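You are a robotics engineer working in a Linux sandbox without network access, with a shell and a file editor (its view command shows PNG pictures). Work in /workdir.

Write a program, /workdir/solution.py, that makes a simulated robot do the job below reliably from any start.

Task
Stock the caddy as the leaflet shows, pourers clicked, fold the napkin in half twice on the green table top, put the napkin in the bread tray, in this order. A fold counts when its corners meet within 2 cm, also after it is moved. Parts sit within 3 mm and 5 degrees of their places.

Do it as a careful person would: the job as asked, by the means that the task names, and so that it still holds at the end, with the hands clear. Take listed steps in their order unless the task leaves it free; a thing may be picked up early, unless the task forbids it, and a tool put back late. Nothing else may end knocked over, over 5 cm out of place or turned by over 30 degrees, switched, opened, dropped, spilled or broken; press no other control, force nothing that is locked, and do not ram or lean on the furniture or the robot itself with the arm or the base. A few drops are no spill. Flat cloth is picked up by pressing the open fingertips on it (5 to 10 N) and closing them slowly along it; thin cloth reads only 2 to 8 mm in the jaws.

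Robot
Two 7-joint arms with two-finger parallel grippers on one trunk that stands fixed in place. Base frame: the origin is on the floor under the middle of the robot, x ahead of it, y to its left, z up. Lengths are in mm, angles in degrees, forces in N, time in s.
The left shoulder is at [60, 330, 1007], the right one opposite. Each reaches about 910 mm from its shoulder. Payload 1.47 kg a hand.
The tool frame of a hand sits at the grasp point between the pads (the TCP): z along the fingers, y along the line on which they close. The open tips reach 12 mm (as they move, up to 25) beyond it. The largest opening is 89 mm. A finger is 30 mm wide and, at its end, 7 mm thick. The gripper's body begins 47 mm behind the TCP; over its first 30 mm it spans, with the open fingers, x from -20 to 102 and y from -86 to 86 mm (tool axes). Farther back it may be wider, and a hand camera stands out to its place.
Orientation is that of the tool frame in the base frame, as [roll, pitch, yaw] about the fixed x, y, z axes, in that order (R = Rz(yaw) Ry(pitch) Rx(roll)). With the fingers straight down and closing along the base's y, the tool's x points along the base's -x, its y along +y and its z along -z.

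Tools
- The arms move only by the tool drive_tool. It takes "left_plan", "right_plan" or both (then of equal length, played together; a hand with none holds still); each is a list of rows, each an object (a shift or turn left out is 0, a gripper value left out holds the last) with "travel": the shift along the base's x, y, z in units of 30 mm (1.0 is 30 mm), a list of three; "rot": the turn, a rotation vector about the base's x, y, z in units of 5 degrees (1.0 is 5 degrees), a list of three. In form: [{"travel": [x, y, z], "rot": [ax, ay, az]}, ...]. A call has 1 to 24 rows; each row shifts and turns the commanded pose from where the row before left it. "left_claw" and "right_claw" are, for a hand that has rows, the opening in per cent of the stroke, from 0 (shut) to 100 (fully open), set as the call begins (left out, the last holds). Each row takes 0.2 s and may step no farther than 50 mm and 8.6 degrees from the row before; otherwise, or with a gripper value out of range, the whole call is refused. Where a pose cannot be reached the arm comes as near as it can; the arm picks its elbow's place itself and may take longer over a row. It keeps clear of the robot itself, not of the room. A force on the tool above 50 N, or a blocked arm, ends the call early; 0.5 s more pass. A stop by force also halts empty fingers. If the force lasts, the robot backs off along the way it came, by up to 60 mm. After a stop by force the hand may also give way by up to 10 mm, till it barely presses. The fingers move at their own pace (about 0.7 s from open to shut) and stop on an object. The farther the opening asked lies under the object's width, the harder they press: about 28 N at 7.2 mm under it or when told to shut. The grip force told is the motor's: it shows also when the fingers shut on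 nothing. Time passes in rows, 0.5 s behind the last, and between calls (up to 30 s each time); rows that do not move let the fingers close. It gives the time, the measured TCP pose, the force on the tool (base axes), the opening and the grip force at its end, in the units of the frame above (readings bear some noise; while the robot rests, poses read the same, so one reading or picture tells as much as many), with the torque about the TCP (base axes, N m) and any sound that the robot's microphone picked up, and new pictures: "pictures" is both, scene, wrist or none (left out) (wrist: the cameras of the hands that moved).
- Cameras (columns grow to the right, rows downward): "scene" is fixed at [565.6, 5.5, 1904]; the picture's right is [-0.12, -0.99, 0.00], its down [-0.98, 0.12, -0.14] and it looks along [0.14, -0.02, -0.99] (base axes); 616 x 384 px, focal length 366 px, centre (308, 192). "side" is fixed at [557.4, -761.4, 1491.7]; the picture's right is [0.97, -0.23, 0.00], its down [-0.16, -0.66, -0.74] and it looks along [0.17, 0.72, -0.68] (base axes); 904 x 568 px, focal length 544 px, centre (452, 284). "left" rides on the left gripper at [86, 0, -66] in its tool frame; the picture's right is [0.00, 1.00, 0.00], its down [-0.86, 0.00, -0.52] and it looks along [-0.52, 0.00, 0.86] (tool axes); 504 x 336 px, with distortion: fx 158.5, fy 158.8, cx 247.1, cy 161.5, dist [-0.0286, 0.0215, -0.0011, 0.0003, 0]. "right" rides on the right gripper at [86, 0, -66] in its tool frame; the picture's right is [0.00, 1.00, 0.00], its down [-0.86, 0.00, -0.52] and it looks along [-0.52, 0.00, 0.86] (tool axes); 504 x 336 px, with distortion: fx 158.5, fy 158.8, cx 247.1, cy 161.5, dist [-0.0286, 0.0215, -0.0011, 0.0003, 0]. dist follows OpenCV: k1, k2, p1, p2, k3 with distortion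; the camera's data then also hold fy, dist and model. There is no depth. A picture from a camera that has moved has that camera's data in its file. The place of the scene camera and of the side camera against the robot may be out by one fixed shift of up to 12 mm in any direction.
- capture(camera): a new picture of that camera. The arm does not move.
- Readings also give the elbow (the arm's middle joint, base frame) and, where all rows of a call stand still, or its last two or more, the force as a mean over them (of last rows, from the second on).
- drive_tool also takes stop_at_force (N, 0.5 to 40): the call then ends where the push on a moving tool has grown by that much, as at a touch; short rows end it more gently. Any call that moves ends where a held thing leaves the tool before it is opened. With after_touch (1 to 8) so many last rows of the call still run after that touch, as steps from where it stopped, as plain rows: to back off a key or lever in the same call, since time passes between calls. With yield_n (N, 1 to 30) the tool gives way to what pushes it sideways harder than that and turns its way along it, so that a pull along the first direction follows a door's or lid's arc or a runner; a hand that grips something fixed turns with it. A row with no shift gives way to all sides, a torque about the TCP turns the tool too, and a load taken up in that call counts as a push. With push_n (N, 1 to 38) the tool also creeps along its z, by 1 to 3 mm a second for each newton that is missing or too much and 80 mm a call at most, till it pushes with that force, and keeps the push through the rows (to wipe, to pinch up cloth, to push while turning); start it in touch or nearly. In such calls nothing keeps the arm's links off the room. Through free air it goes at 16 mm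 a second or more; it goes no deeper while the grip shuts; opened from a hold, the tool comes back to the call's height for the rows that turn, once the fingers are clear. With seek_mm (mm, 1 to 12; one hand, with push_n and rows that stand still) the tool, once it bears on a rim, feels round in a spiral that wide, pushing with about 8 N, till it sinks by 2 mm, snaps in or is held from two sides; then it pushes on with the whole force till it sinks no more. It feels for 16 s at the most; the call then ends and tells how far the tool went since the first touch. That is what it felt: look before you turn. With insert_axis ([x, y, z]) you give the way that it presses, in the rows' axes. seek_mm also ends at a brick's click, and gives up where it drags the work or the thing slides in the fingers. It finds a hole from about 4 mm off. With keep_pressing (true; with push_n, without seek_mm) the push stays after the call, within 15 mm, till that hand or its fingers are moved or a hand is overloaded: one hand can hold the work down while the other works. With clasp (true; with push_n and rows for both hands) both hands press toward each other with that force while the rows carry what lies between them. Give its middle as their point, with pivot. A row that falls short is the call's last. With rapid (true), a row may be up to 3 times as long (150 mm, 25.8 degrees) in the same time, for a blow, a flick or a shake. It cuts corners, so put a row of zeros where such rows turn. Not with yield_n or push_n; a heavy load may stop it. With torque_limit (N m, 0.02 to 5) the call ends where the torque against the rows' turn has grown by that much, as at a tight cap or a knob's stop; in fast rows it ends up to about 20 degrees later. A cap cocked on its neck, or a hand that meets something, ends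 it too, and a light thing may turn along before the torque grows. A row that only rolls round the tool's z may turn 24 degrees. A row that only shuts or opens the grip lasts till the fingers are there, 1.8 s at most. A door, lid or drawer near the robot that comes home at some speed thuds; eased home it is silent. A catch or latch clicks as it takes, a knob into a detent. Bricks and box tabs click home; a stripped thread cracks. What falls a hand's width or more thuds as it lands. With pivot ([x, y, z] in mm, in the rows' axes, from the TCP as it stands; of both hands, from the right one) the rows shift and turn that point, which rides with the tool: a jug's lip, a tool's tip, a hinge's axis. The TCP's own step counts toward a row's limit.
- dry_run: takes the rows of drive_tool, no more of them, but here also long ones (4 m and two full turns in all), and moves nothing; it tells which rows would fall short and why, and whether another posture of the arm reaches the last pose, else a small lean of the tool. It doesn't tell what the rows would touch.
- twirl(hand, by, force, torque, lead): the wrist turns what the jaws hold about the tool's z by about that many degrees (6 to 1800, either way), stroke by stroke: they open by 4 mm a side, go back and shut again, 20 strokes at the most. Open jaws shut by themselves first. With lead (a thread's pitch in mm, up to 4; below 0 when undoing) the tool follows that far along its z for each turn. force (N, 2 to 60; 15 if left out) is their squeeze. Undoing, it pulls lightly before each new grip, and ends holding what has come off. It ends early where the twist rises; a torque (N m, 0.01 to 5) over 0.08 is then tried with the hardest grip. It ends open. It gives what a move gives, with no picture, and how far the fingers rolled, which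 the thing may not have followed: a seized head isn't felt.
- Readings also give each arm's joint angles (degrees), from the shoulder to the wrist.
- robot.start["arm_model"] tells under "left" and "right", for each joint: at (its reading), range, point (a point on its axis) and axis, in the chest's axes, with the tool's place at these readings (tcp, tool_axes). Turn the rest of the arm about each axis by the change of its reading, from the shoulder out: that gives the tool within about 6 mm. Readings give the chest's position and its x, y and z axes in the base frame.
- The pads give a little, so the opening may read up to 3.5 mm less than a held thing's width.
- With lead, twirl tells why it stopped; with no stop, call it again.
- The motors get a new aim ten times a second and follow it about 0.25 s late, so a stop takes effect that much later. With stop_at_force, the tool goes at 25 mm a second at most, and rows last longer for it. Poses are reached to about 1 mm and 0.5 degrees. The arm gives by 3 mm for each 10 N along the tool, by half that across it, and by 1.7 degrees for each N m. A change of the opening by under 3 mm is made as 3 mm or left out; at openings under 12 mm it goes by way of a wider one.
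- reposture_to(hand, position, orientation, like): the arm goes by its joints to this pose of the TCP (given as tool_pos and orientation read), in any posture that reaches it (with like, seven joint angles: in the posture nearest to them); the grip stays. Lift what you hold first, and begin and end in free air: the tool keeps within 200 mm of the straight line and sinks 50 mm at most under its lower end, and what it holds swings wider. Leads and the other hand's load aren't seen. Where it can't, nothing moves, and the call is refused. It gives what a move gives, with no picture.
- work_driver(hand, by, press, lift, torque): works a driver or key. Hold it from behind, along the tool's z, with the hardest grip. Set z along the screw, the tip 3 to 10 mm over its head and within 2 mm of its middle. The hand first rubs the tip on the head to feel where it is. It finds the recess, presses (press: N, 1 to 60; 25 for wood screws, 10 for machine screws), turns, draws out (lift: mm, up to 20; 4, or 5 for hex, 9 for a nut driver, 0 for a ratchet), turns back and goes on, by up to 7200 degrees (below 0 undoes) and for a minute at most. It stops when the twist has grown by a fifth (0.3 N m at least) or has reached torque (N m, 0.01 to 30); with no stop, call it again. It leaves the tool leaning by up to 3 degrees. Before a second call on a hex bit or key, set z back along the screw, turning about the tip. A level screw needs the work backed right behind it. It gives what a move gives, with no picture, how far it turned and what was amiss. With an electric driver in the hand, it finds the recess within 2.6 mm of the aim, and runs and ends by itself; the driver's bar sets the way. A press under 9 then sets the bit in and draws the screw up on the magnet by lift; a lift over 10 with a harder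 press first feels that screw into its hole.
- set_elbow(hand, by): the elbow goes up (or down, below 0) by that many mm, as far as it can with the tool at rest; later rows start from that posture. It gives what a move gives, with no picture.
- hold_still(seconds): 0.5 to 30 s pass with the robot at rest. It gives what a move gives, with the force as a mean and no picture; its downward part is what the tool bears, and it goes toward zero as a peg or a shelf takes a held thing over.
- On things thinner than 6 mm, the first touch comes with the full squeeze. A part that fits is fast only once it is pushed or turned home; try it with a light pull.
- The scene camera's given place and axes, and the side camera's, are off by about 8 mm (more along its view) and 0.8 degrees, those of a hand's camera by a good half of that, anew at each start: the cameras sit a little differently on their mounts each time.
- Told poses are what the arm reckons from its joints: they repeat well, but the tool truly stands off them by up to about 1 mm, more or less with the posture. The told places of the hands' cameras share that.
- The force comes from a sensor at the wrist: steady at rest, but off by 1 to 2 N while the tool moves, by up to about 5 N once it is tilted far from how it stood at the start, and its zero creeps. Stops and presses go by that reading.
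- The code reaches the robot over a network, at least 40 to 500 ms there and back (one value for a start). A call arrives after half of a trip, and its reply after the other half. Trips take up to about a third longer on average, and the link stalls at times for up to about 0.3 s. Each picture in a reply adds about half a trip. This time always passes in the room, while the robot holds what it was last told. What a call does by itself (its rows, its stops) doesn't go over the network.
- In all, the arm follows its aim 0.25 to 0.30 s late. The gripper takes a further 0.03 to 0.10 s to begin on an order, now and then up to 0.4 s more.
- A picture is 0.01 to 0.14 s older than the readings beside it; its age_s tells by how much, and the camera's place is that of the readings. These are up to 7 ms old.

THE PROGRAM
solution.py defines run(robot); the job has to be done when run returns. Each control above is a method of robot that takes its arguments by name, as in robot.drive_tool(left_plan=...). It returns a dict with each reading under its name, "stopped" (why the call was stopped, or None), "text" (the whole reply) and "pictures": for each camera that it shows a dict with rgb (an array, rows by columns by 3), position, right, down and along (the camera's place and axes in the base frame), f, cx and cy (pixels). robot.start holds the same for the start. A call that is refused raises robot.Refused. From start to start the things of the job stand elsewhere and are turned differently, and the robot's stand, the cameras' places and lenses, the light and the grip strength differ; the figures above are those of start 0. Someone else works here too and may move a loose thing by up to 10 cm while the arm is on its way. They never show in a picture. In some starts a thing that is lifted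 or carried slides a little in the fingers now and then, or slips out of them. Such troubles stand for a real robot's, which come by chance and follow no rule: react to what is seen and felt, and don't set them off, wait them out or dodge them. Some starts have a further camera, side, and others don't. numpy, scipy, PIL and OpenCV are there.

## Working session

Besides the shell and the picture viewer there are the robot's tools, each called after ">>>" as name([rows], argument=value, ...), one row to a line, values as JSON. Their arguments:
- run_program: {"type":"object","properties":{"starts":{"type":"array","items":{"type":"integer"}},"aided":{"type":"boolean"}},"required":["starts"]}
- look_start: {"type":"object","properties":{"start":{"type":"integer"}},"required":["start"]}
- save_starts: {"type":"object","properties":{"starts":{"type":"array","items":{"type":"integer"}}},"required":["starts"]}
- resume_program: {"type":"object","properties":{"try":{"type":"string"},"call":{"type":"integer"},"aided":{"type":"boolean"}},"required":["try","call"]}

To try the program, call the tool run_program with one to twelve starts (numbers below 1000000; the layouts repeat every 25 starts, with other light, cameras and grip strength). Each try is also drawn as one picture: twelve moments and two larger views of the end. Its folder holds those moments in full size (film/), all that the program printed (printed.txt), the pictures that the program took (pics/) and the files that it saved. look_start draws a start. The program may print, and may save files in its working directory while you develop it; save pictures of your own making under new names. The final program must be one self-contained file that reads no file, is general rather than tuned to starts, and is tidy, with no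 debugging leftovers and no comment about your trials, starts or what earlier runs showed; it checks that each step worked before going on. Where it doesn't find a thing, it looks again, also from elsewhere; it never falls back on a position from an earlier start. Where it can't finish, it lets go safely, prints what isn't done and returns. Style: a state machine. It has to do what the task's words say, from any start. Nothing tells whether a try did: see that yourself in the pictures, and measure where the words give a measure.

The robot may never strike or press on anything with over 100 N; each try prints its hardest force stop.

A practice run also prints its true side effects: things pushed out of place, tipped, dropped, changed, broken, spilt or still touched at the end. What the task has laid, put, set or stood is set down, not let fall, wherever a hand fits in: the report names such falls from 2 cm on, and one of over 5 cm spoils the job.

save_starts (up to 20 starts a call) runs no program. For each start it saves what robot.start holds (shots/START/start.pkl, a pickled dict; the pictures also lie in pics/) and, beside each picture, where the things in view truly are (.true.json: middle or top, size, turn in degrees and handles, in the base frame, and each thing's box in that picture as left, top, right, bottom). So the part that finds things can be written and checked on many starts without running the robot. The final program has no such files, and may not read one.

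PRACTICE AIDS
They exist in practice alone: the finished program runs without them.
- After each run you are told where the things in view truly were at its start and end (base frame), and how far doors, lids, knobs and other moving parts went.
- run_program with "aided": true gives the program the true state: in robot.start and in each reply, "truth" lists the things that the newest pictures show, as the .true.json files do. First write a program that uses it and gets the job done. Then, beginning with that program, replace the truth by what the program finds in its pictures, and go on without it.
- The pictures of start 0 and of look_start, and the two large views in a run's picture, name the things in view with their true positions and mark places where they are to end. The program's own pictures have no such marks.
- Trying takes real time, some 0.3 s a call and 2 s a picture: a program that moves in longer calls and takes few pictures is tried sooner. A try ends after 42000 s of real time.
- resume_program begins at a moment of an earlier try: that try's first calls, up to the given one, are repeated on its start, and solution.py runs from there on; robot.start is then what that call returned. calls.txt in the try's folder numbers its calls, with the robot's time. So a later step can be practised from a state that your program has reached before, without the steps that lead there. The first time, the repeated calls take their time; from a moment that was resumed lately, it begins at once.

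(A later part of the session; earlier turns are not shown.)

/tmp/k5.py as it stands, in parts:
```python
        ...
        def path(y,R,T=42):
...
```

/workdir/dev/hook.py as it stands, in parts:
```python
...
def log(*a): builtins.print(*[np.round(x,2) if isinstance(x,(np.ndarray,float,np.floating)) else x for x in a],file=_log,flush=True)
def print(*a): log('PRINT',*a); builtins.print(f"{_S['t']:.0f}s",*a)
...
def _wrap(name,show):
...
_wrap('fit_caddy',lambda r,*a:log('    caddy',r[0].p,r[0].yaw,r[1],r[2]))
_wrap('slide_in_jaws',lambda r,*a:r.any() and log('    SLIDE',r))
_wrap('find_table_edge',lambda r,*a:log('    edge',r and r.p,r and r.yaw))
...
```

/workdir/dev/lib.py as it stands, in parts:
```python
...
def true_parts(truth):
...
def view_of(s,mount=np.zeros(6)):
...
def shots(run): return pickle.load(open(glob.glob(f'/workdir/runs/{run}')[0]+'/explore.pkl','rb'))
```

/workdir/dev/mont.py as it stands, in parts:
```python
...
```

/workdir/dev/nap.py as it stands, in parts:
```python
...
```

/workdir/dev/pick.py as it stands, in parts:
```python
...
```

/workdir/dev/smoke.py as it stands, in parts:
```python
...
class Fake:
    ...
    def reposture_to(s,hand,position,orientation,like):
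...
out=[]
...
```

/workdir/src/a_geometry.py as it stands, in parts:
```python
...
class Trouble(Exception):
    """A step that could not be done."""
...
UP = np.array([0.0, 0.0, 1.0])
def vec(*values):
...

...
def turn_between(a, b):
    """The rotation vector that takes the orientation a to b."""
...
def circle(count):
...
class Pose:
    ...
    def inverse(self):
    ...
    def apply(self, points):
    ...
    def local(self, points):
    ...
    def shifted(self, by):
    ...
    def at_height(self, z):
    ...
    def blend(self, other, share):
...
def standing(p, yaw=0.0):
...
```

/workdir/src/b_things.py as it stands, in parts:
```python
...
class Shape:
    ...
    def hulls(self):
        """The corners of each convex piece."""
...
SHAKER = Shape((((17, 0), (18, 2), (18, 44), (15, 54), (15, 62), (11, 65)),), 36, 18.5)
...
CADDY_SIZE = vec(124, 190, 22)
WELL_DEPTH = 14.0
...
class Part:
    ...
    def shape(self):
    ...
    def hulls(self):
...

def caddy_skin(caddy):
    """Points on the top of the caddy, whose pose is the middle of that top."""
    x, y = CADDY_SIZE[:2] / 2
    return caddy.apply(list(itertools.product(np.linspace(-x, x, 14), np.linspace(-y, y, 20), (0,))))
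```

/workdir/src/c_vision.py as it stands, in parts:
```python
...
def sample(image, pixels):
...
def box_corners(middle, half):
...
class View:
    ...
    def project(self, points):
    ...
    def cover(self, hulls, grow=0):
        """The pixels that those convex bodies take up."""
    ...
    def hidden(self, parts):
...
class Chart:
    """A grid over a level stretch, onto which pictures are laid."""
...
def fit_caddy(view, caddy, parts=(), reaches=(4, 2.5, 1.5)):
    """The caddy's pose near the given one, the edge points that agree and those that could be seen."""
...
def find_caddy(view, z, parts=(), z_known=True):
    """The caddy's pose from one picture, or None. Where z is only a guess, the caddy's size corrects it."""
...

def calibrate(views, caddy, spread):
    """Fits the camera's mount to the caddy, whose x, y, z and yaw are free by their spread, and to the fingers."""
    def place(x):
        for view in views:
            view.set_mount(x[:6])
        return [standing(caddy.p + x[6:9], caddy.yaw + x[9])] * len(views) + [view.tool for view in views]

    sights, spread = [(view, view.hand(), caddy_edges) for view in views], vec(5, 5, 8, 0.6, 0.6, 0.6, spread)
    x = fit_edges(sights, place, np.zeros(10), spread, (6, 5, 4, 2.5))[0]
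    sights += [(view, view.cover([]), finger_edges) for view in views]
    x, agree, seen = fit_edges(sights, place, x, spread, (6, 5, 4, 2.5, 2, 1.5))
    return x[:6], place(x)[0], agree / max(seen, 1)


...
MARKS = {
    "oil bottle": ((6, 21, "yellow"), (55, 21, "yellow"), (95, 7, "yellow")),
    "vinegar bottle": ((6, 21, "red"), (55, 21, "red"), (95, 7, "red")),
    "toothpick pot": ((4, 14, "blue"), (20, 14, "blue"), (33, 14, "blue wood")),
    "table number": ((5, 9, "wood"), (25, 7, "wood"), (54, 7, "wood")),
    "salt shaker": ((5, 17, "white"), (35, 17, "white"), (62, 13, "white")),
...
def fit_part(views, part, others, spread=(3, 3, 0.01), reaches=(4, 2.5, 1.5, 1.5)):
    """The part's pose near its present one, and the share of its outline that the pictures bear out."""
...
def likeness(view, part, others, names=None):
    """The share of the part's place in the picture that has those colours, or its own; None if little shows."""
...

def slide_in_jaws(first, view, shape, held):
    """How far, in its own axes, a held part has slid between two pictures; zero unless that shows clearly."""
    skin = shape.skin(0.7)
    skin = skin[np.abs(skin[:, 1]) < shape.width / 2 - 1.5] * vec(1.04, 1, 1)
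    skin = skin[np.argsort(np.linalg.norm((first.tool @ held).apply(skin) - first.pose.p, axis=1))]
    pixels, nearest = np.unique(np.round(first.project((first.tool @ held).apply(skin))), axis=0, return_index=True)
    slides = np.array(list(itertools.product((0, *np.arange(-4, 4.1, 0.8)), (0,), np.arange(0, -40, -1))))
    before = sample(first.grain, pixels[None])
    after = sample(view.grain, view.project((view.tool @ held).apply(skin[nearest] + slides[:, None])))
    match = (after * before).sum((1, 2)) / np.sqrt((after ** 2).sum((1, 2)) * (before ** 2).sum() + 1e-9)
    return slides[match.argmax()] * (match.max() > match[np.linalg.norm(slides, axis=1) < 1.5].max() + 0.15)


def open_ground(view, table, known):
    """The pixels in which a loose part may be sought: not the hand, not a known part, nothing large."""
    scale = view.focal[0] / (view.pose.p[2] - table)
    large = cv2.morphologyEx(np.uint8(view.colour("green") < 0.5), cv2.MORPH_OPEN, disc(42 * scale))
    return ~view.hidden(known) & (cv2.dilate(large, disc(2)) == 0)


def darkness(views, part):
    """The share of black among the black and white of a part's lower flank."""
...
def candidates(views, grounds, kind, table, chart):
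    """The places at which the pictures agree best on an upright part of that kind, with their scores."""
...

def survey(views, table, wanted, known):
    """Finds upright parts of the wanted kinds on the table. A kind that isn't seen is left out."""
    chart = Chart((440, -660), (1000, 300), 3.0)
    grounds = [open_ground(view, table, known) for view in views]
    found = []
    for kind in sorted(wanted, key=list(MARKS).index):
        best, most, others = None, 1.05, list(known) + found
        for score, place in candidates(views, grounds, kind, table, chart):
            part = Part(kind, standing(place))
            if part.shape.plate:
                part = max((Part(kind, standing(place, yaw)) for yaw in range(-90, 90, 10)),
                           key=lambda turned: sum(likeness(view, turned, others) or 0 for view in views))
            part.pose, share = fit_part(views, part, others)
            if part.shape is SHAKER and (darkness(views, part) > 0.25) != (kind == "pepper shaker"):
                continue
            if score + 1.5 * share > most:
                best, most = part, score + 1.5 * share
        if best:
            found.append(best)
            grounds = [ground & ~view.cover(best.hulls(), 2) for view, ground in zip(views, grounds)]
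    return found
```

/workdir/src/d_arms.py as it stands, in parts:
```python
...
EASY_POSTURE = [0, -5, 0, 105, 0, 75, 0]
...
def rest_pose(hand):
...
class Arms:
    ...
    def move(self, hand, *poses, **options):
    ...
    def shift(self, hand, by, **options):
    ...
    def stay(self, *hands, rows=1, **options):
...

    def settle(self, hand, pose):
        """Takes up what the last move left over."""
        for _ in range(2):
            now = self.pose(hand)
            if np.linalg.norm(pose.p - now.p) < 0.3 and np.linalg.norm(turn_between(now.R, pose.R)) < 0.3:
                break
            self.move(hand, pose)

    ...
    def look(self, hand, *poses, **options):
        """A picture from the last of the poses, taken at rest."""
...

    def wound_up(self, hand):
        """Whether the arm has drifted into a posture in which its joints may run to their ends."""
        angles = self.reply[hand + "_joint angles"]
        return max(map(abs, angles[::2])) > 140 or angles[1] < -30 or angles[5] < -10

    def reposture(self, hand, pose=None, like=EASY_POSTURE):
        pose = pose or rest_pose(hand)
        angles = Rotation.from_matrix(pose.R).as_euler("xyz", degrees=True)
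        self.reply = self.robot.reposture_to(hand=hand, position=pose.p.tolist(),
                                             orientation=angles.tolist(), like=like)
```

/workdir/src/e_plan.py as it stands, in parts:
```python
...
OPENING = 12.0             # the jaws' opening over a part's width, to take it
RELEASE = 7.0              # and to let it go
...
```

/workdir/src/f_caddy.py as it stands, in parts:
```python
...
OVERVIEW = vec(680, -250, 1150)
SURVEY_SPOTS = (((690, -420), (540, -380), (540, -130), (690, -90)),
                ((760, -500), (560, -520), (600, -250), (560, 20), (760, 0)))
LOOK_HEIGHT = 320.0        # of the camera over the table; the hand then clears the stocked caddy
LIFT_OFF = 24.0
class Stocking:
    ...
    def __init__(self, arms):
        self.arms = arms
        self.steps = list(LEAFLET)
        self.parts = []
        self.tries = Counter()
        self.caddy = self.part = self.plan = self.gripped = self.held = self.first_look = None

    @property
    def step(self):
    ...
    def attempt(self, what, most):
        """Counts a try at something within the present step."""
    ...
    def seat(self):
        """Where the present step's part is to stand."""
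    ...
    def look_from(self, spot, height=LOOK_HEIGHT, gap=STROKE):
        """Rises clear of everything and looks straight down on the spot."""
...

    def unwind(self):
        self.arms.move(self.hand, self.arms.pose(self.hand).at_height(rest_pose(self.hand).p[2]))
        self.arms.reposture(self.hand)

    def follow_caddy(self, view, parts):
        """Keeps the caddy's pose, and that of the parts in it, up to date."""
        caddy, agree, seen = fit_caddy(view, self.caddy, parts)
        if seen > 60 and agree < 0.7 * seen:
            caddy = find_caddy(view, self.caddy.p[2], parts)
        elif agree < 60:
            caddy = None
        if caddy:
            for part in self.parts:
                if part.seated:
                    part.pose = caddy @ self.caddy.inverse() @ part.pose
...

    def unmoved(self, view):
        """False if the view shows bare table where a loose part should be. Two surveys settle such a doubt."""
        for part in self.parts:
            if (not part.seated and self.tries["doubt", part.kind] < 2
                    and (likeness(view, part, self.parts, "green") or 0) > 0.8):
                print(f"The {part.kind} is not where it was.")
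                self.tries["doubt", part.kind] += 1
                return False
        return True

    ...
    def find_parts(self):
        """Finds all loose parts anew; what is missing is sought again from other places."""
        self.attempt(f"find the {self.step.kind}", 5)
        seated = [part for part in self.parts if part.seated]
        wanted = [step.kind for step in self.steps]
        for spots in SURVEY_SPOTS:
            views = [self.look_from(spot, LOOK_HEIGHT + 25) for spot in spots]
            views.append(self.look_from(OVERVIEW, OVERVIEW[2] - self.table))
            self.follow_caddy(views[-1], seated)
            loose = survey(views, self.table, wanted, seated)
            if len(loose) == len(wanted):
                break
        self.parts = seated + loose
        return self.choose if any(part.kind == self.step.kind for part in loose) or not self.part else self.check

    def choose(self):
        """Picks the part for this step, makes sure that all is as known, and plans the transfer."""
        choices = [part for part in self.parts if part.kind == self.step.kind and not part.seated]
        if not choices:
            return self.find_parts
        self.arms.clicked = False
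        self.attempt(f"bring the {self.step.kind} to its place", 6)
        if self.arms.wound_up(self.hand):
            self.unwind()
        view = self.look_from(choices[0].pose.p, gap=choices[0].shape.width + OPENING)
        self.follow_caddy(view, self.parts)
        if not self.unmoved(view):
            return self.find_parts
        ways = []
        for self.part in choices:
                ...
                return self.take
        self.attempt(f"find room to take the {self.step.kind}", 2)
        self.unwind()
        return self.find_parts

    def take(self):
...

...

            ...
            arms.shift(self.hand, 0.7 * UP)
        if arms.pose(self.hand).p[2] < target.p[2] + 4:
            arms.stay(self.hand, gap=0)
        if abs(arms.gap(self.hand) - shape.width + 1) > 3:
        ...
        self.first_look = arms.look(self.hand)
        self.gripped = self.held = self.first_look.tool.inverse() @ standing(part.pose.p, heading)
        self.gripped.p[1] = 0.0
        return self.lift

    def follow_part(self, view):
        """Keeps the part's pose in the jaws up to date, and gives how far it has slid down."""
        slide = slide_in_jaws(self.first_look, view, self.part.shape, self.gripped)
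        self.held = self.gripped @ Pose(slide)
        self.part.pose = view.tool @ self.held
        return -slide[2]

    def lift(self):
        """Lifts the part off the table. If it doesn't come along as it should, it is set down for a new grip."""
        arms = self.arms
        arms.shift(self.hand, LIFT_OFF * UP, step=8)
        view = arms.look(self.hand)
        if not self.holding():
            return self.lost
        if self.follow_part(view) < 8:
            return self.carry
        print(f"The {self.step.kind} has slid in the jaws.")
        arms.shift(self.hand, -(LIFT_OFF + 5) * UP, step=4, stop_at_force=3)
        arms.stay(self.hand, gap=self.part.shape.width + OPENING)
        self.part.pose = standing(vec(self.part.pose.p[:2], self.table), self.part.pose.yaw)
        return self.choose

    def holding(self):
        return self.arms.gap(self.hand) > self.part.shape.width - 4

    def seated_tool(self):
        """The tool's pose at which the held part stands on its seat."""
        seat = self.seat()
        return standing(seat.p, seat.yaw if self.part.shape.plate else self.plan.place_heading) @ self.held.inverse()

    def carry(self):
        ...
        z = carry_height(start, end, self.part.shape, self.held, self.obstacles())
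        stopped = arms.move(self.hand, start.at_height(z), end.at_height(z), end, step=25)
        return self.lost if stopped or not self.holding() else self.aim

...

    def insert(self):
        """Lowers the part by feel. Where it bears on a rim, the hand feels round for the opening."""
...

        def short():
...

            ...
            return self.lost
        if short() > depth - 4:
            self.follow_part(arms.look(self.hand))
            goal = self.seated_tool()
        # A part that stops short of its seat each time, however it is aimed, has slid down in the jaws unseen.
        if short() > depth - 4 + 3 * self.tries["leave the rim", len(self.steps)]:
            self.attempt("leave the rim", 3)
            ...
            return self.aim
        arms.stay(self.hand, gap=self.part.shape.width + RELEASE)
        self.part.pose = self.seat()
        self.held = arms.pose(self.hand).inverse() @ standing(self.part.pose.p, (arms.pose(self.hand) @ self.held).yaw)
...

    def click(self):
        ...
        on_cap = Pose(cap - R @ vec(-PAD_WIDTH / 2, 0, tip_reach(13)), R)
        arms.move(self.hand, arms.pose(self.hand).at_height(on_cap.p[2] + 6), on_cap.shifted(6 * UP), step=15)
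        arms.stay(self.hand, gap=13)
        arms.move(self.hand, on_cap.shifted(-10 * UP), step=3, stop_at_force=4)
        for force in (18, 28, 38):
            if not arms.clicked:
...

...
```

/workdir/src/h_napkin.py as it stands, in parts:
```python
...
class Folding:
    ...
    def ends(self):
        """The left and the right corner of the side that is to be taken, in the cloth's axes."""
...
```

View /workdir/view/a.png

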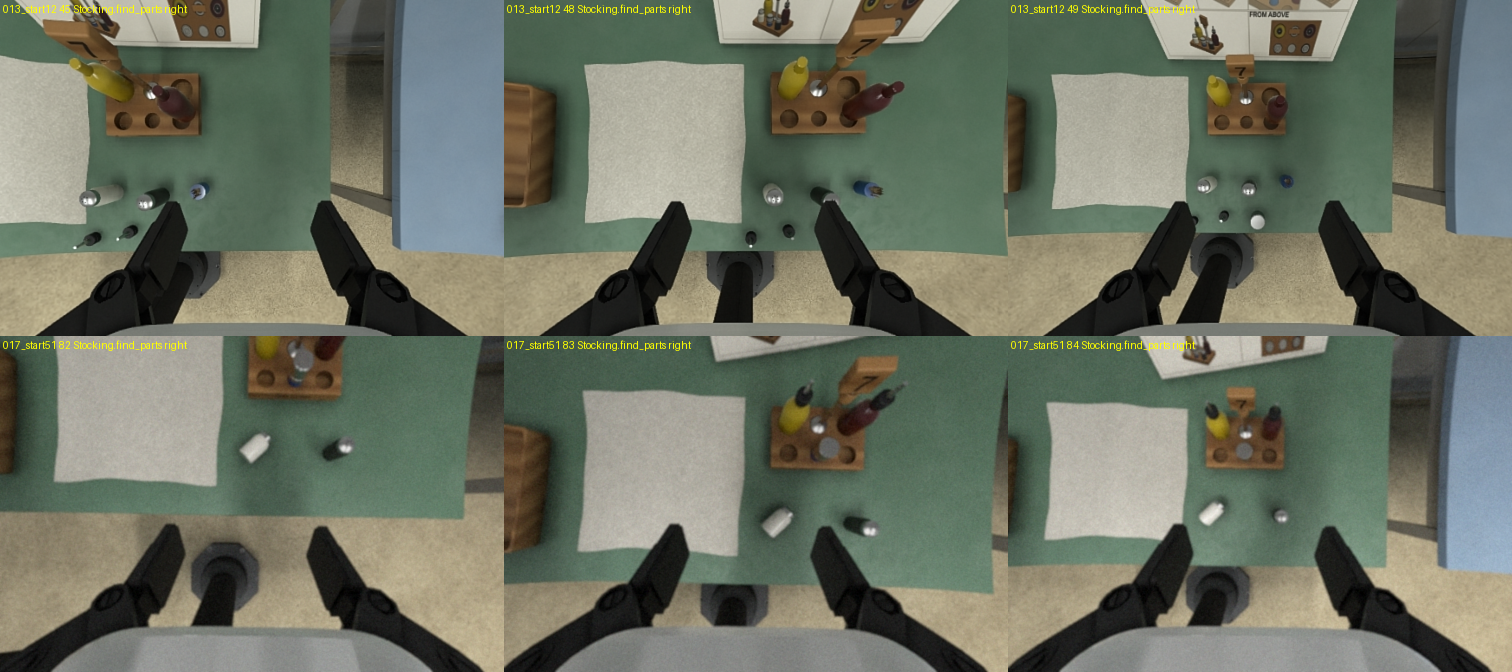

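```bash
cd /workdir; python3 - <<'E'
import re
def sub(f,a,b):
    s=open(f).read(); assert s.count(a)==1,(f,a[:50],s.count(a)); open(f,'w').write(s.replace(a,b))
def between(f,a,b,new):
    s=open(f).read(); i=s.index(a); j=s.index(b,i) if b else len(s); open(f,'w').write(s[:i]+new+s[j:])
# ---- arms
between('src/d_arms.py','    def wound_up(self',None,'''    def wound_up(self, hand):
        """Whether the arm has drifted from its easy posture, so that its joints may run to their ends."""
        angles = self.reply[hand + "_joint angles"]
        return (np.abs(angles[::2]) > (35, 35, 120, 120)).any() or angles[1] < -30 or angles[5] < -10

    def reposture(self, hand, pose=None, like=EASY_POSTURE):
        """Goes by the joints. Where that way is refused, the elbow first comes half way round, higher up."""
        def go(to, angles):
            try:
                self.reply = self.robot.reposture_to(
                    hand=hand, position=to.p.tolist(), like=list(angles),
                    orientation=Rotation.from_matrix(to.R).as_euler("xyz", degrees=True).tolist())
            except self.robot.Refused:
                return False
            return True

        pose = pose or rest_pose(hand)
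        for tries in range(4):
            if go(pose, like):
                return
            now = np.array(self.reply[hand + "_joint angles"], float)
            halfway = (now + (np.array(like) - now) * vec([0.5] * 6, 0)).tolist()
            if not go(self.pose(hand).shifted(30 * UP), halfway) or tries > 1:
                self.move(hand, self.pose(hand).blend(rest_pose(hand), 0.5))
        raise Trouble(f"could not bring the {hand} arm into posture")


''')
sub('src/d_arms.py','''    def settle(self, hand, pose):''','''    def reached(self, hand, pose, within=4.0):
        return np.linalg.norm(pose.p - self.pose(hand).p) < within

    def settle(self, hand, pose):''')
sub('src/d_arms.py','''            now = self.pose(hand)
            if np.linalg.norm(pose.p - now.p) < 0.3 and np.linalg.norm(turn_between(now.R, pose.R)) < 0.3:
''','''            if self.reached(hand, pose, 0.3) and np.linalg.norm(turn_between(self.pose(hand).R, pose.R)) < 0.3:
''')
# ---- vision
between('src/c_vision.py','def slide_in_jaws','def open_ground','''def grip_likeness(first, view, shape, held):
    """How well the edges of a held part lie as they did in the first picture, up to 1."""
    skin = shape.skin(0.7)
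    skin = skin[np.abs(skin[:, 1]) < shape.width / 2 - 1.5] * vec(1.04, 1, 1)
    skin = skin[np.argsort(np.linalg.norm((first.tool @ held).apply(skin) - first.pose.p, axis=1))]
    pixels, nearest = np.unique(np.round(first.project((first.tool @ held).apply(skin))), axis=0, return_index=True)
    slides = np.array(list(itertools.product((-0.8, 0, 0.8), (0,), (0, -1, -2))))
    before = sample(first.grain, pixels[None])
    after = sample(view.grain, view.project((view.tool @ held).apply(skin[nearest] + slides[:, None])))
    return np.max((after * before).sum((1, 2)) / np.sqrt((after ** 2).sum((1, 2)) * (before ** 2).sum() + 1e-9))


''')
between('src/c_vision.py','def survey(',None,'''def find_upright(views, grounds, kind, levels, chart, others):
    """The part of that kind that stands at one of those levels, or None."""
    best, most = None, 1.05
    for score, place in itertools.chain(*(candidates(views, grounds, kind, level, chart) for level in levels)):
        part = Part(kind, standing(place))
        if part.shape.plate:
            part = max((Part(kind, standing(place, yaw)) for yaw in range(-90, 90, 10)),
                       key=lambda turned: sum(likeness(view, turned, others) or 0 for view in views))
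        part.pose, share = fit_part(views, part, others)
        if part.shape is SHAKER and (darkness(views, part) > 0.25) != (kind == "pepper shaker"):
            continue
        if score + 1.5 * share > most:
            best, most = part, score + 1.5 * share
    return best


def survey(views, caddy, wanted, known):
    """Finds upright parts of the wanted kinds on the table. A kind that isn't seen is left out."""
    table, chart = caddy.p[2] - CADDY_SIZE[2], Chart((440, -660), (1000, 300), 3.0)
    block = caddy.apply(box_corners(-CADDY_SIZE[2] / 2 * UP, CADDY_SIZE / 2))
    grounds = [open_ground(view, table, known) for view in views]
    found = []
    for kind in sorted(wanted, key=list(MARKS).index):
        part = find_upright(views, grounds, kind, [table], chart, known + found)
        if part and not over_caddy(caddy, part):
            found.append(part)
            grounds = [ground & ~view.cover(part.hulls(), 2) for view, ground in zip(views, grounds)]
    return found


def find_on_caddy(views, caddy, kind, known):
    """The part of that kind that stands on the caddy's top or in a well, or None."""
    chart = Chart(caddy.p[:2] - CADDY_SIZE[:2] / 2 - 15, caddy.p[:2] + CADDY_SIZE[:2] / 2 + 15, 3.0)
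    part = find_upright(views, [~view.hidden(known) for view in views], kind,
                        [caddy.p[2], caddy.p[2] - WELL_DEPTH], chart, known)
    return part if part and over_caddy(caddy, part) else None


''')
sub('src/c_vision.py','''    block = caddy.apply(box_corners(-CADDY_SIZE[2] / 2 * UP, CADDY_SIZE / 2))
''','')
sub('src/c_vision.py','''def calibrate(views''','''def track_caddy(view, caddy, parts):
    """The caddy's pose now, sought ever farther from where it stood; None if the picture doesn't settle it."""
    def fit(start):
        moved = [Part(part.kind, start @ caddy.inverse() @ part.pose) if part.seated else part for part in parts]
        return fit_caddy(view, start, moved)

    for shifts in ([np.zeros(3)], 5 * circle(6), 11 * circle(12)):
        pose, agree, seen = max((fit(caddy.shifted(shift)) for shift in shifts), key=lambda result: result[1])
        if seen < 60:
            return None
        if agree > max(0.8 * seen, 55):
            return pose
    return find_caddy(view, caddy.p[2], parts)


def calibrate(views''')
sub('src/b_things.py','''def caddy_skin(caddy):''','''def over_caddy(caddy, part):
    return (np.abs(caddy.local(part.pose.p)[:2]) < CADDY_SIZE[:2] / 2).all()


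def caddy_skin(caddy):''')
# ---- states
F='src/f_caddy.py'
sub(F,'''        self.caddy = self.part = self.plan = self.gripped = self.held = self.first_look = None
''','''        self.trail = []
        self.caddy = self.part = self.plan = self.held = self.first_look = None
''')
between(F,'    def unwind(self)','    def unmoved','''    def unwind(self):
        if self.arms.wound_up(self.hand):
            self.arms.move(self.hand, self.arms.pose(self.hand).at_height(rest_pose(self.hand).p[2]))
            self.arms.reposture(self.hand)

    def follow_caddy(self, view, parts):
        """Keeps the caddy's pose, and that of the parts in it, up to date."""
        caddy = track_caddy(view, self.caddy, parts) or self.caddy
        for part in self.parts:
            if part.seated:
                part.pose = caddy @ self.caddy.inverse() @ part.pose
        self.caddy = caddy

''')
between(F,'        for spots in SURVEY_SPOTS:','    def choose','''        for spots in SURVEY_SPOTS:
            self.unwind()
            views = [self.look_from(OVERVIEW, OVERVIEW[2] - self.table)]
            self.follow_caddy(views[0], seated)
            views += [self.look_from(spot, LOOK_HEIGHT + 25) for spot in spots]
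            loose = survey(views, self.caddy, wanted, seated)
            if self.part and sum(part.kind == self.step.kind for part in loose) < wanted.count(self.step.kind):
                loose += filter(None, [find_on_caddy(views, self.caddy, self.step.kind, seated + loose)])
            if len(loose) == len(wanted):
                break
        self.parts = seated + loose
        away = [part for part in loose if part.kind == self.step.kind and np.linalg.norm(part.pose.p - self.seat().p) > 5]
        if self.part and len(away) < wanted.count(self.step.kind) and not self.tries["check anew", len(self.steps)]:
            self.tries["check anew", len(self.steps)] += 1
            self.parts = [part for part in self.parts if part.seated or part.kind != self.step.kind] + away
            return self.check
        return self.choose

''')
sub(F,'''        if self.arms.wound_up(self.hand):
            self.unwind()
        view = self.look_from(choices''','''        self.unwind()
        view = self.look_from(choices''')
sub(F,'''        self.attempt(f"find room to take the {self.step.kind}", 2)
        self.unwind()
''','''        self.attempt(f"find room to take the {self.step.kind}", 2)
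''')
sub(F,'''        if arms.pose(self.hand).p[2] < target.p[2] + 4:
''','''        if arms.reached(self.hand, target):
''')
between(F,'        self.gripped = self.held = self.first_look.tool','    def holding','''        self.held = self.first_look.tool.inverse() @ standing(part.pose.p, heading)
        self.held.p[1] = 0.0
        self.trail = []
        return self.lift

    def slid(self, view):
        """Whether the part no longer shows in the jaws as it did. Each step heeds that twice at the most."""
        self.part.pose = view.tool @ self.held
        if self.tries["slid", len(self.steps)] > 1 or grip_likeness(self.first_look, view, self.part.shape, self.held) > 0.4:
            return False
        print(f"The {self.step.kind} has slid in the jaws.")
        self.tries["slid", len(self.steps)] += 1
        return True

    def lift(self):
        self.arms.shift(self.hand, LIFT_OFF * UP, step=8)
        view = self.arms.look(self.hand)
        return self.put_back if not self.holding() or self.slid(view) else self.carry

    def put_back(self):
        """Sets the part down where it stood, for a new grip; it may hang lower in the jaws than it did."""
        arms, taken = self.arms, self.first_look.tool
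        if self.holding() and self.trail:
            way = [arms.pose(self.hand), *self.trail[::-1], taken.shifted(5 * UP)]
            arms.move(self.hand, *[pose.shifted(30 * UP) for pose in way], step=25)
        if not self.holding():
            return self.lost
        arms.move(self.hand, taken.shifted(-6 * UP), step=4, stop_at_force=3)
        arms.stay(self.hand, gap=self.part.shape.width + OPENING)
        self.part.pose = taken @ self.held
        return self.choose

''')
between(F,'        stopped = arms.move(self.hand, start.at_height(z)','    def insert','''        self.trail = [start.at_height(z), end.at_height(z), end]
        arms.move(self.hand, *self.trail, step=25)
        return self.aim if self.holding() and arms.reached(self.hand, end, 6) else self.put_back

    def aim(self):
        """Looks at the caddy and at the part in the jaws, and brings the part just over its seat."""
        arms = self.arms
        view = arms.look(self.hand, self.seated_tool().shifted(self.plan.way_out[1]))
        self.part.pose = view.tool @ self.held
        # A pourer's black cap shows too little between the fingers, so it goes by feel alone.
        if not self.holding() or (not self.step.clicks and self.slid(view)):
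            return self.put_back
        self.follow_caddy(view, self.parts)
        above = self.seated_tool().shifted(self.plan.way_out[0])
        if arms.move(self.hand, above, step=5, stop_at_force=5):
            return self.put_back
        arms.settle(self.hand, above)
        return self.insert if self.holding() and arms.reached(self.hand, above) else self.put_back

''')
between(F,'''        if short() > depth - 4:
            self.follow_part''','''        arms.stay(self.hand, gap=self.part.shape.width + RELEASE)
        self.part.pose = self.seat()''','''        if short() > depth - 4:
            self.tries["rim", len(self.steps)] += 1
            arms.move(self.hand, arms.pose(self.hand).shifted(self.plan.way_out[0]), step=10)
            return self.aim if self.tries["rim", len(self.steps)] % 2 else self.put_back
''')
sub(F,'''        arms.move(self.hand, arms.pose(self.hand).at_height(on_cap.p[2] + 6), on_cap.shifted(6 * UP), step=15)
''','''        arms.move(self.hand, arms.pose(self.hand).at_height(on_cap.p[2] + 6), on_cap.shifted(6 * UP), step=15)
        if not arms.reached(self.hand, on_cap.shifted(6 * UP)):
            return self.withdraw
''')
sub('src/f_caddy.py','''        self.attempt(f"find the {self.step.kind}", 5)
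''','''        self.attempt(f"find the {self.step.kind}", 5)
''')
sub('dev/hook.py',"""_wrap('slide_in_jaws',lambda r,*a:r.any() and log('    SLIDE',r))""","""_wrap('grip_likeness',lambda r,*a:log('    grip',r))
_wrap('find_on_caddy',lambda r,*a:log('    on caddy',r and r.pose.p))""")
E
cat dev/smoke.py; sed -n '/def find_parts/,/def take/p' src/f_caddy.py
```

```text
import pickle,numpy as np,os
os.chdir('/tmp')
exec(open('/workdir/solution.py').read())
st=pickle.load(open('/workdir/shots/9/start.pkl','rb'))
class Fake:
    Refused=KeyError
    def __init__(s): s.start=st; s.r={k:v for k,v in st.items()}; s.r['stopped']=None; s.r['text']=''
    def drive_tool(s,**k):
        s.r=dict(s.r)
        for h in('left','right'):
            assert len(k.get(h+'_plan',[]))<=24
            s.r[h+'_ft_force']=[0,0,k.get('push_n',0)]
            for row in k.get(h+'_plan',[]):
                s.r[h+'_tool_pos']=np.round(np.array(s.r[h+'_tool_pos'])+30*np.array(row['travel']),2).tolist()
                s.r[h+'_orientation']=(Rotation.from_rotvec(5*np.array(row.get('rot',[0,0,0])),degrees=True)*Rotation.from_euler('xyz',s.r[h+'_orientation'],degrees=True)).as_euler('xyz',degrees=True).tolist()
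            if h+'_claw' in k: s.r[h+'_finger_gap']=max(3.2,k[h+'_claw']*.89)
        return s.r
    def reposture_to(s,hand,position,orientation,like):
        s.r=dict(s.r); s.r[hand+'_tool_pos']=np.round(position,2).tolist(); s.r[hand+'_orientation']=orientation; s.r[hand+'_joint angles']=like; return s.r
    def capture(s,camera): return {'pictures':{camera:st['pictures']['left']}}
    def dry_run(s,**k): return {'text':''}
CARRY=((1,3),.65)
arms=Arms(Spy(Fake())); S=Stocking(arms); S.caddy=standing((810,-225,762)); F=Folding(arms,S)
find_table_edge=lambda v,z:standing((495,0,z)); find_tray=lambda v,z:standing((760,440,746),20)
def find_cloth(v,e,z,yaw):
    sx,sy=((343,343),(343,162),(162,162))[F.folds]
    c=np.column_stack([CORNERS,np.zeros(4)])*(sx/2,sy/2,0); return Cloth(standing((731,103,z) if F.folds==0 else (650,90,z),yaw) if z<748 else standing((760,440,z),20),c,c)
follow_cloth=lambda v,e,c:c.pose
state=F.find_things
while state: state=state()
import re
out=[]
for l in open('log.txt'):
    if l.startswith('Fold'): out.append('\n'+l.strip())
    m=re.match(r'  #\d+ \S+ ([lr]) (\d+) .*?\[([^\]]*)\] F',l)
    if m: out.append(m[1]+m[2]+str([round(float(x)) for x in m[3].split(',')]).replace(' ',''))
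builtins.print(*out)
    def find_parts(self):
        """Finds all loose parts anew; what is missing is sought again from other places."""
        self.attempt(f"find the {self.step.kind}", 5)
        seated = [part for part in self.parts if part.seated]
        wanted = [step.kind for step in self.steps]
        for spots in SURVEY_SPOTS:
            self.unwind()
            views = [self.look_from(OVERVIEW, OVERVIEW[2] - self.table)]
            self.follow_caddy(views[0], seated)
            views += [self.look_from(spot, LOOK_HEIGHT + 25) for spot in spots]
            loose = survey(views, self.caddy, wanted, seated)
            if self.part and sum(part.kind == self.step.kind for part in loose) < wanted.count(self.step.kind):
                loose += filter(None, [find_on_caddy(views, self.caddy, self.step.kind, seated + loose)])
            if len(loose) == len(wanted):
                break
        self.parts = seated + loose
        away = [part for part in loose if part.kind == self.step.kind and np.linalg.norm(part.pose.p - self.seat().p) > 5]
        if self.part and len(away) < wanted.count(self.step.kind) and not self.tries["check anew", len(self.steps)]:
            self.tries["check anew", len(self.steps)] += 1
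            self.parts = [part for part in self.parts if part.seated or part.kind != self.step.kind] + away
            return self.check
        return self.choose

    def choose(self):
        """Picks the part for this step, makes sure that all is as known, and plans the transfer."""
        choices = [part for part in self.parts if part.kind == self.step.kind and not part.seated]
        if not choices:
            return self.find_parts
        self.arms.clicked = False
        self.attempt(f"bring the {self.step.kind} to its place", 6)
        self.unwind()
        view = self.look_from(choices[0].pose.p, gap=choices[0].shape.width + OPENING)
        self.follow_caddy(view, self.parts)
        if not self.unmoved(view):
            return self.find_parts
        ways = []
        for self.part in choices:
            ways += [(plan, self.part) for plan in
                     plan_transfer(self.hand, self.part, self.seat(), self.step.depth, self.obstacles())]
        for self.plan, self.part in sorted(ways, key=lambda way: -way[0].worth):
            pick = grasp_frame(self.part.shape, self.plan.pick_heading, self.plan.tilt).shifted(self.part.pose.p)
            place = grasp_frame(self.part.shape, self.plan.place_heading, self.plan.tilt).shifted(self.seat().p)
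            if self.plan.room > 1 and self.arms.can_reach(self.hand, pick, place.shifted(self.plan.way_out[-1]), place):
                return self.take
        self.attempt(f"find room to take the {self.step.kind}", 2)
        return self.find_parts

    def take(self):
```

```bash
cd /workdir; python3 - <<'E'
def sub(f,a,b):
    s=open(f).read(); assert s.count(a)==1,(f,a[:50],s.count(a)); open(f,'w').write(s.replace(a,b))
sub('src/f_caddy.py','''        self.parts = seated + loose
        away = [part for part in loose if part.kind == self.step.kind and np.linalg.norm(part.pose.p - self.seat().p) > 5]
        if self.part and len(away) < wanted.count(self.step.kind) and not self.tries["check anew", len(self.steps)]:
            self.tries["check anew", len(self.steps)] += 1
            self.parts = [part for part in self.parts if part.seated or part.kind != self.step.kind] + away
            return self.check
        return self.choose
''','''        self.parts = seated + [part for part in loose if np.linalg.norm(part.pose.p - self.seat().p) > 5]
        return self.check if self.part and self.missing(self.parts) else self.choose
''')
sub('src/f_caddy.py','''            if self.part and sum(part.kind == self.step.kind for part in loose) < wanted.count(self.step.kind):
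''','''            if self.part and self.missing(loose):
''')
sub('src/f_caddy.py','''    def find_parts(self):''','''    def missing(self, parts):
        """Whether fewer loose parts of this step's kind are among them than are still needed."""
        kind = self.step.kind
        return sum(part.kind == kind and not part.seated for part in parts) < sum(step.kind == kind for step in self.steps)

    def find_parts(self):''')
E
cat runs/01[567]*/log.txt | awk '/^Stocking/{s=$1} /^    caddy/{if(s!~/calib/ && $NF>=60) printf "%s %.2f\n", s, $(NF-1)/$NF}' | sort -k2,2n | awk '{a[NR]=$0} END{for(i=1;i<=25;i++)print a[i]; print NR, a[int(NR/20)], a[int(NR/2)]}' | tr '\n' ';'
cat > /tmp/a.py <<'E'
import sys,re; sys.path.insert(0,'/workdir/dev')
from lib import *
def mnt(run): return np.array(re.search(r'calibrate \[(.*?)\]',open(f'/workdir/runs/{run}/log.txt').read())[1].split(),float)
run='017_start52'; S=shots(run); m=mnt(run)
c0=standing((810,-225.7,761.02),0.38)
seated=[Part(p.kind,p.pose.shifted(-UP),True) for p in true_parts(S[69][2]['truth']) if p.pose.p[0]>750]
for i in (73,75,76,77,83):
    v=view_of(S[i],m); t=time.time(); r=track_caddy(v,c0,seated)
    print(i,r and r.p,r and r.yaw,round(time.time()-t,2),[(t.get('centre'),t.get('top'),t['yaw']) for t in S[i][2]['truth'] if 'caddy' in t['name']])
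views=[view_of(S[i],m) for i in range(79,84)]
c=track_caddy(views[-1],c0,seated); seated=[Part(p.kind,p.pose.shifted(-UP),True) for p in true_parts(S[83][2]['truth']) if p.pose.p[0]>750 and p.kind!='salt shaker']
print([(p.kind,p.pose.p) for p in survey(views,c,['salt shaker','pepper shaker'],seated)]); r=find_on_caddy(views,c,'salt shaker',seated); print(r and r.pose.p); r=find_on_caddy(views,c,'pepper shaker',seated); print(r and r.pose.p)
run='013_start12'; S=shots(run); m=mnt(run); views=[view_of(S[i],m) for i in range(45,50)]
seated=[Part(p.kind,p.pose.shifted(-.7*UP),True) for p in true_parts(S[49][2]['truth']) if p.pose.p[0]>800]
c=track_caddy(views[-1],standing((810,-225,761.3)),seated); print(c.p)
for k in ('vinegar bottle','pourer','salt shaker','toothpick pot','toothpick cover','table number'):
    r=find_on_caddy(views,c,k,seated); print(k,r and r.pose.p)
E
python3 /tmp/a.py
```

```text
Stocking.aim 0.12;Stocking.aim 0.21;Stocking.aim 0.33;Stocking.check 0.35;Stocking.aim 0.38;Stocking.aim 0.38;Stocking.aim 0.38;Stocking.check 0.46;Stocking.aim 0.51;Stocking.aim 0.53;Stocking.check 0.62;Stocking.aim 0.67;Stocking.choose 0.73;Stocking.choose 0.76;Stocking.choose 0.76;Stocking.choose 0.78;Stocking.choose 0.78;Stocking.choose 0.79;Stocking.choose 0.79;Stocking.choose 0.80;Stocking.aim 0.81;Stocking.choose 0.81;Stocking.choose 0.81;Stocking.choose 0.81;Stocking.find_parts 0.81;1029 Stocking.choose 0.86 Stocking.check 0.99;73 None None 0.56 [([810.0, -225.0, 751.0], None, -90.0)]
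75 [ 808.61 -233.47  761.02] 2.3127035389813435 0.37 [([809.0, -233.0, 751.0], None, -88.0)]
76 [ 808.44 -233.42  761.02] 2.437458731516298 0.38 [([809.0, -233.0, 751.0], None, -88.0)]
77 [ 807.59 -234.37  761.02] 3.008433484416935 0.16 [([807.0, -234.0, 751.0], None, -87.0)]
83 [ 807.63 -234.63  761.02] 2.757029223740702 0.02 [([807.0, -234.0, 751.0], None, -87.0)]
[('pepper shaker', array([ 614.45, -232.83,  739.02]))]
[ 771.23 -176.3   747.02]
NoneTraceback (most recent call last):
  File "/tmp/a.py", line 15, in <module>
    c=track_caddy(views[-1],standing((810,-225,761.3)),seated); print(c.p)
                                                                      ^^^
AttributeError: 'NoneType' object has no attribute 'p'
```

```bash
cd /workdir; python3 - <<'E'
def between(f,a,b,new):
    s=open(f).read(); i=s.index(a); j=s.index(b,i) if b else len(s); open(f,'w').write(s[:i]+new+s[j:])
between('src/c_vision.py','def track_caddy','def calibrate','''def track_caddy(view, caddy, parts):
    """The caddy's pose now, sought ever farther from where it stood; None if the picture doesn't settle it."""
    def fit(start):
        moved = [Part(part.kind, start @ caddy.inverse() @ part.pose) if part.seated else part for part in parts]
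        return fit_caddy(view, start, moved)

    pose, agree, seen = fit(caddy)
    if seen < 60:
        return None
    if agree < 0.8 * seen:
        shifts = np.vstack([np.zeros(3), 5 * circle(6), 11 * circle(12)])
        pose, agree, seen = max((fit(caddy.shifted(shift)) for shift in shifts), key=lambda result: result[1])
    return pose if agree > max(0.65 * seen, 55) else find_caddy(view, caddy.p[2], parts)


''')
E
python3 /tmp/a.py; python3 dev/rel.py 017
```

```text
73 [ 810.45 -225.9   761.02] -0.14861845157709558 0.49 [([810.0, -225.0, 751.0], None, -90.0)]
75 [ 809.44 -233.92  761.02] 1.442694483157391 0.46 [([809.0, -233.0, 751.0], None, -88.0)]
76 [ 808.5  -233.43  761.02] 2.241899216639552 0.47 [([809.0, -233.0, 751.0], None, -88.0)]
77 [ 807.7  -234.54  761.02] 2.821571202387061 0.45 [([807.0, -234.0, 751.0], None, -87.0)]
83 [ 807.63 -234.63  761.02] 2.757029223740702 0.02 [([807.0, -234.0, 751.0], None, -87.0)]
[('pepper shaker', array([ 614.45, -232.83,  739.02]))]
[ 771.23 -176.3   747.02]
None
[ 808.52 -225.43  761.3 ]
vinegar bottle [ 793.24 -292.4   761.3 ]
pourer None
salt shaker None
toothpick pot None
toothpick cover None
table number [ 756.7  -197.79  747.3 ]
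50 2 23 0 
   f1 L -5,-1 R -13,4 z [2 2 1 1] land L 25,1 R 21,3 zheld [30 29] bottom L 0,0 0,0 R 1,0 -1,1
   f2 vs3: 0 -1,5 1 -11,10 2 -10,1 spread 15 land 19,-6 21,-2 zheld [32 31] bottom 0,0 0,0
   carry: taken 40 z [36 38 46  6] x [473 480 475 472] then [45, 42, 21]
51 -22 16 0 512s Not done: could not find the salt shaker
   f1 L -7,-2 R -18,1 z [2 2 1 1] land L 20,0 R 17,2 zheld [22 22] bottom L 3,-2 0,-1 R 11,-1 0,0
   f2 vs3: 0 -2,5 1 -9,7 2 -15,-4 spread 16 land 24,-5 18,-1 zheld [33 31] bottom 4,2 0,0
   carry: taken 36 z [35 39 43  9] x [476 484 470 464] then [39, 39, 19]
52 -10 23 0 649s Not done: could not find the salt shaker
   f1 L -6,-3 R -18,1 z [2 2 1 1] land L 24,2 R 19,3 zheld [30 28] bottom L -1,0 0,0 R 5,0 0,0
   f2 vs3: 0 -3,5 1 -7,7 2 -11,-3 spread 11 land 25,-4 21,0 zheld [33 31] bottom 4,3 0,0
   carry: taken 27 z [35 35 36 15] x [477 479 466 461] then [26, 30, 16]
53 -10 16 -12 
   f1 L -5,0 R -13,4 z [2 2 1 1] land L 20,3 R 18,3 zheld [24 23] bottom L 2,0 0,0 R 5,-1 0,0
   f2 vs3: 0 1,4 1 -15,8 2 -15,0 spread 17 land 17,-5 18,-2 zheld [32 32] bottom 5,1 -1,0
   carry: taken 53 z [31 33 43 -5] x [475 478 469 491] then [50, 42, 18]
54 -10 23 0 
   f1 L -11,2 R -16,6 z [2 3 1 1] land L 20,3 R 18,2 zheld [30 28] bottom L 0,-1 0,0 R 3,-1 0,0
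   f2 vs3: 0 3,10 1 -8,12 2 -8,1 spread 15 land 18,-4 19,0 zheld [31 30] bottom 0,0 0,0
   carry: taken 50 z [25 28 41  0] x [466 472 469 485] then [49, 48, 31]
55 -10 16 -12 
56 -22 16 0 662s Not done: the napkin does not lie in the tray
   f1 L -7,-1 R -18,2 z [2 2 1 1] land L 20,4 R 17,1 zheld [25 24] bottom L 4,0 0,-1 R 9,-1 0,0
   f2 vs3: 0 0,7 1 -5,14 2 -8,-1 spread 15 land 25,-4 23,-2 zheld [33 33] bottom 0,1 0,-1
   carry: taken 19 z [39 37 35 28] x [483 486 469 470] then [259, 254, 271]
57 2 16 -12 
   f1 L -3,0 R -9,5 z [1 2 1 1] land L 20,3 R 18,3 zheld [24 23] bottom L -2,0 0,0 R 3,0 0,0
   f2 vs3: 0 1,1 1 -23,4 2 -24,-3 spread 25 land 17,-3 17,-1 zheld [31 31] bottom 12,3 0,0
   carry: taken 44 z [42 38 48  7] x [465 474 478 481] then [44, 44, 33]
58 -10 23 0 
   f1 L -7,-1 R -16,3 z [2 2 1 1] land L 22,4 R 21,2 zheld [30 31] bottom L 0,-1 0,0 R 3,-1 0,0
   f2 vs3: 0 -1,6 1 -6,13 2 -9,0 spread 14 land 24,-7 23,-4 zheld [33 33] bottom 0,0 0,0
   carry: taken 35 z [32 33 36  2] x [479 485 468 475] then [59, 36, 24]
59 -10 16 0 446s Not done: could not find room to take the pourer
   f1 L -8,-2 R -16,2 z [2 2 1 1] land L 19,3 R 17,0 zheld [23 22] bottom L 3,-1 0,0 R 8,-1 0,0
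   f2 vs3: 0 0,7 1 -6,12 2 -7,1 spread 14 land 21,-6 22,-2 zheld [33 32] bottom 0,1 0,-1
   carry: taken 62 z [ 27  31  46 -13] x [471 478 476 481] then [62, 48, 12]
60 -22 23 0 
   f1 L -8,0 R -17,4 z [1 2 1 1] land L 22,3 R 18,0 zheld [32 32] bottom L -1,-1 0,0 R 3,-1 0,0
   f2 vs3: 0 1,8 1 -6,12 2 -10,0 spread 14 land 25,-4 21,0 zheld [33 32] bottom 1,0 0,0
   carry: taken 57 z [30 33 45 -6] x [473 479 469 478] then [57, 47, 15]
62 2 16 -12 
   f1 L -1,-2 R -12,2 z [2 2 1 1] land L 20,3 R 18,2 zheld [23 23] bottom L -4,1 0,0 R 5,1 0,0
   f2 vs3: 0 -2,0 1 -9,5 2 -10,-1 spread 10 land 20,-5 20,-2 zheld [34 33] bottom 1,1 0,0
   carry: taken 46 z [39 38 49  5] x [467 472 481 479] then [45, 44, 32]
```

```bash
cd /workdir; python3 dev/pick.py "[('017_start54',[-5,-4,-3,-1]),('017_start62',[-5,-4,-3,-1]),('017_start59',[-5,-4,-3,-1])]"; for s in 54 62 59 57; do grep -n -A22 "^Folding.carry" runs/017_start$s/log.txt | grep "NAP\|tray" | cut -c1-150; grep "tray " runs/017_start$s/log.txt | tail -1; done
```

```text
664-  #436 shot 117 left ('NAP', [[792, 358, 958], [809, 362, 964], [806, 363, 976], [809, 389, 934]], 0.11, 976.0)
667-  #439 shot 118 left ('NAP', [[626, 381, 767], [640, 385, 772], [636, 386, 784], [648, 412, 746]], 0.24, 784.0)
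670-  #442 shot 119 side ('NAP', [[621, 380, 760], [630, 385, 759], [621, 387, 764], [640, 401, 747]], 0.26, 777.0)
675-  #446 shot 120 left ('NAP', [[621, 380, 760], [630, 385, 759], [621, 387, 764], [640, 401, 747]], 0.26, 777.0)
    tray [720.35 445.91 745.36] -7.77 [([721.0, 447.0, 746.0], -98.0)]
673-  #444 shot 117 left ('NAP', [[817, 369, 974], [823, 376, 972], [832, 377, 980], [819, 393, 940]], 0.11, 980.0)
676-  #447 shot 118 left ('NAP', [[652, 383, 786], [657, 390, 782], [664, 391, 791], [655, 407, 751]], 0.24, 791.0)
679-  #450 shot 119 side ('NAP', [[629, 386, 761], [640, 390, 760], [637, 390, 762], [653, 402, 747]], 0.26, 776.0)
684-  #454 shot 120 left ('NAP', [[629, 386, 761], [640, 390, 760], [637, 390, 762], [653, 402, 747]], 0.26, 776.0)
    tray [733.67 454.47 745.76] -4.71 [([734.0, 454.0, 746.0], -95.0)]
566-  #380 shot 107 left ('NAP', [[841, 360, 957], [856, 364, 962], [858, 366, 978], [845, 387, 921]], 0.11, 978.0)
569-  #383 shot 108 left ('NAP', [[685, 358, 772], [692, 364, 773], [695, 367, 789], [678, 382, 747]], 0.25, 789.0)
572-  #386 shot 109 side ('NAP', [[673, 358, 747], [680, 363, 748], [668, 364, 748], [670, 363, 747]], 0.27, 774.0)
577-  #390 shot 110 left ('NAP', [[673, 358, 747], [680, 363, 748], [668, 364, 748], [670, 363, 747]], 0.27, 774.0)
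    tray [759.  436.  743.7] 0.0 [([761.0, 437.0, 746.0], -90.0)]
676-  #445 shot 119 left ('NAP', [[782, 343, 980], [800, 350, 975], [806, 351, 983], [800, 359, 943]], 0.12, 983.0)
679-  #448 shot 120 left ('NAP', [[639, 432, 788], [656, 439, 783], [666, 441, 792], [656, 448, 751]], 0.24, 792.0)
682-  #451 shot 121 side ('NAP', [[621, 440, 762], [638, 446, 760], [635, 449, 764], [649, 447, 747]], 0.25, 781.0)
687-  #455 shot 122 left ('NAP', [[621, 440, 762], [638, 446, 760], [635, 449, 764], [649, 447, 747]], 0.25, 781.0)
    tray [747.83 451.72 745.4 ] -31.76 [([748.0, 453.0, 746.0], -122.0)]
```

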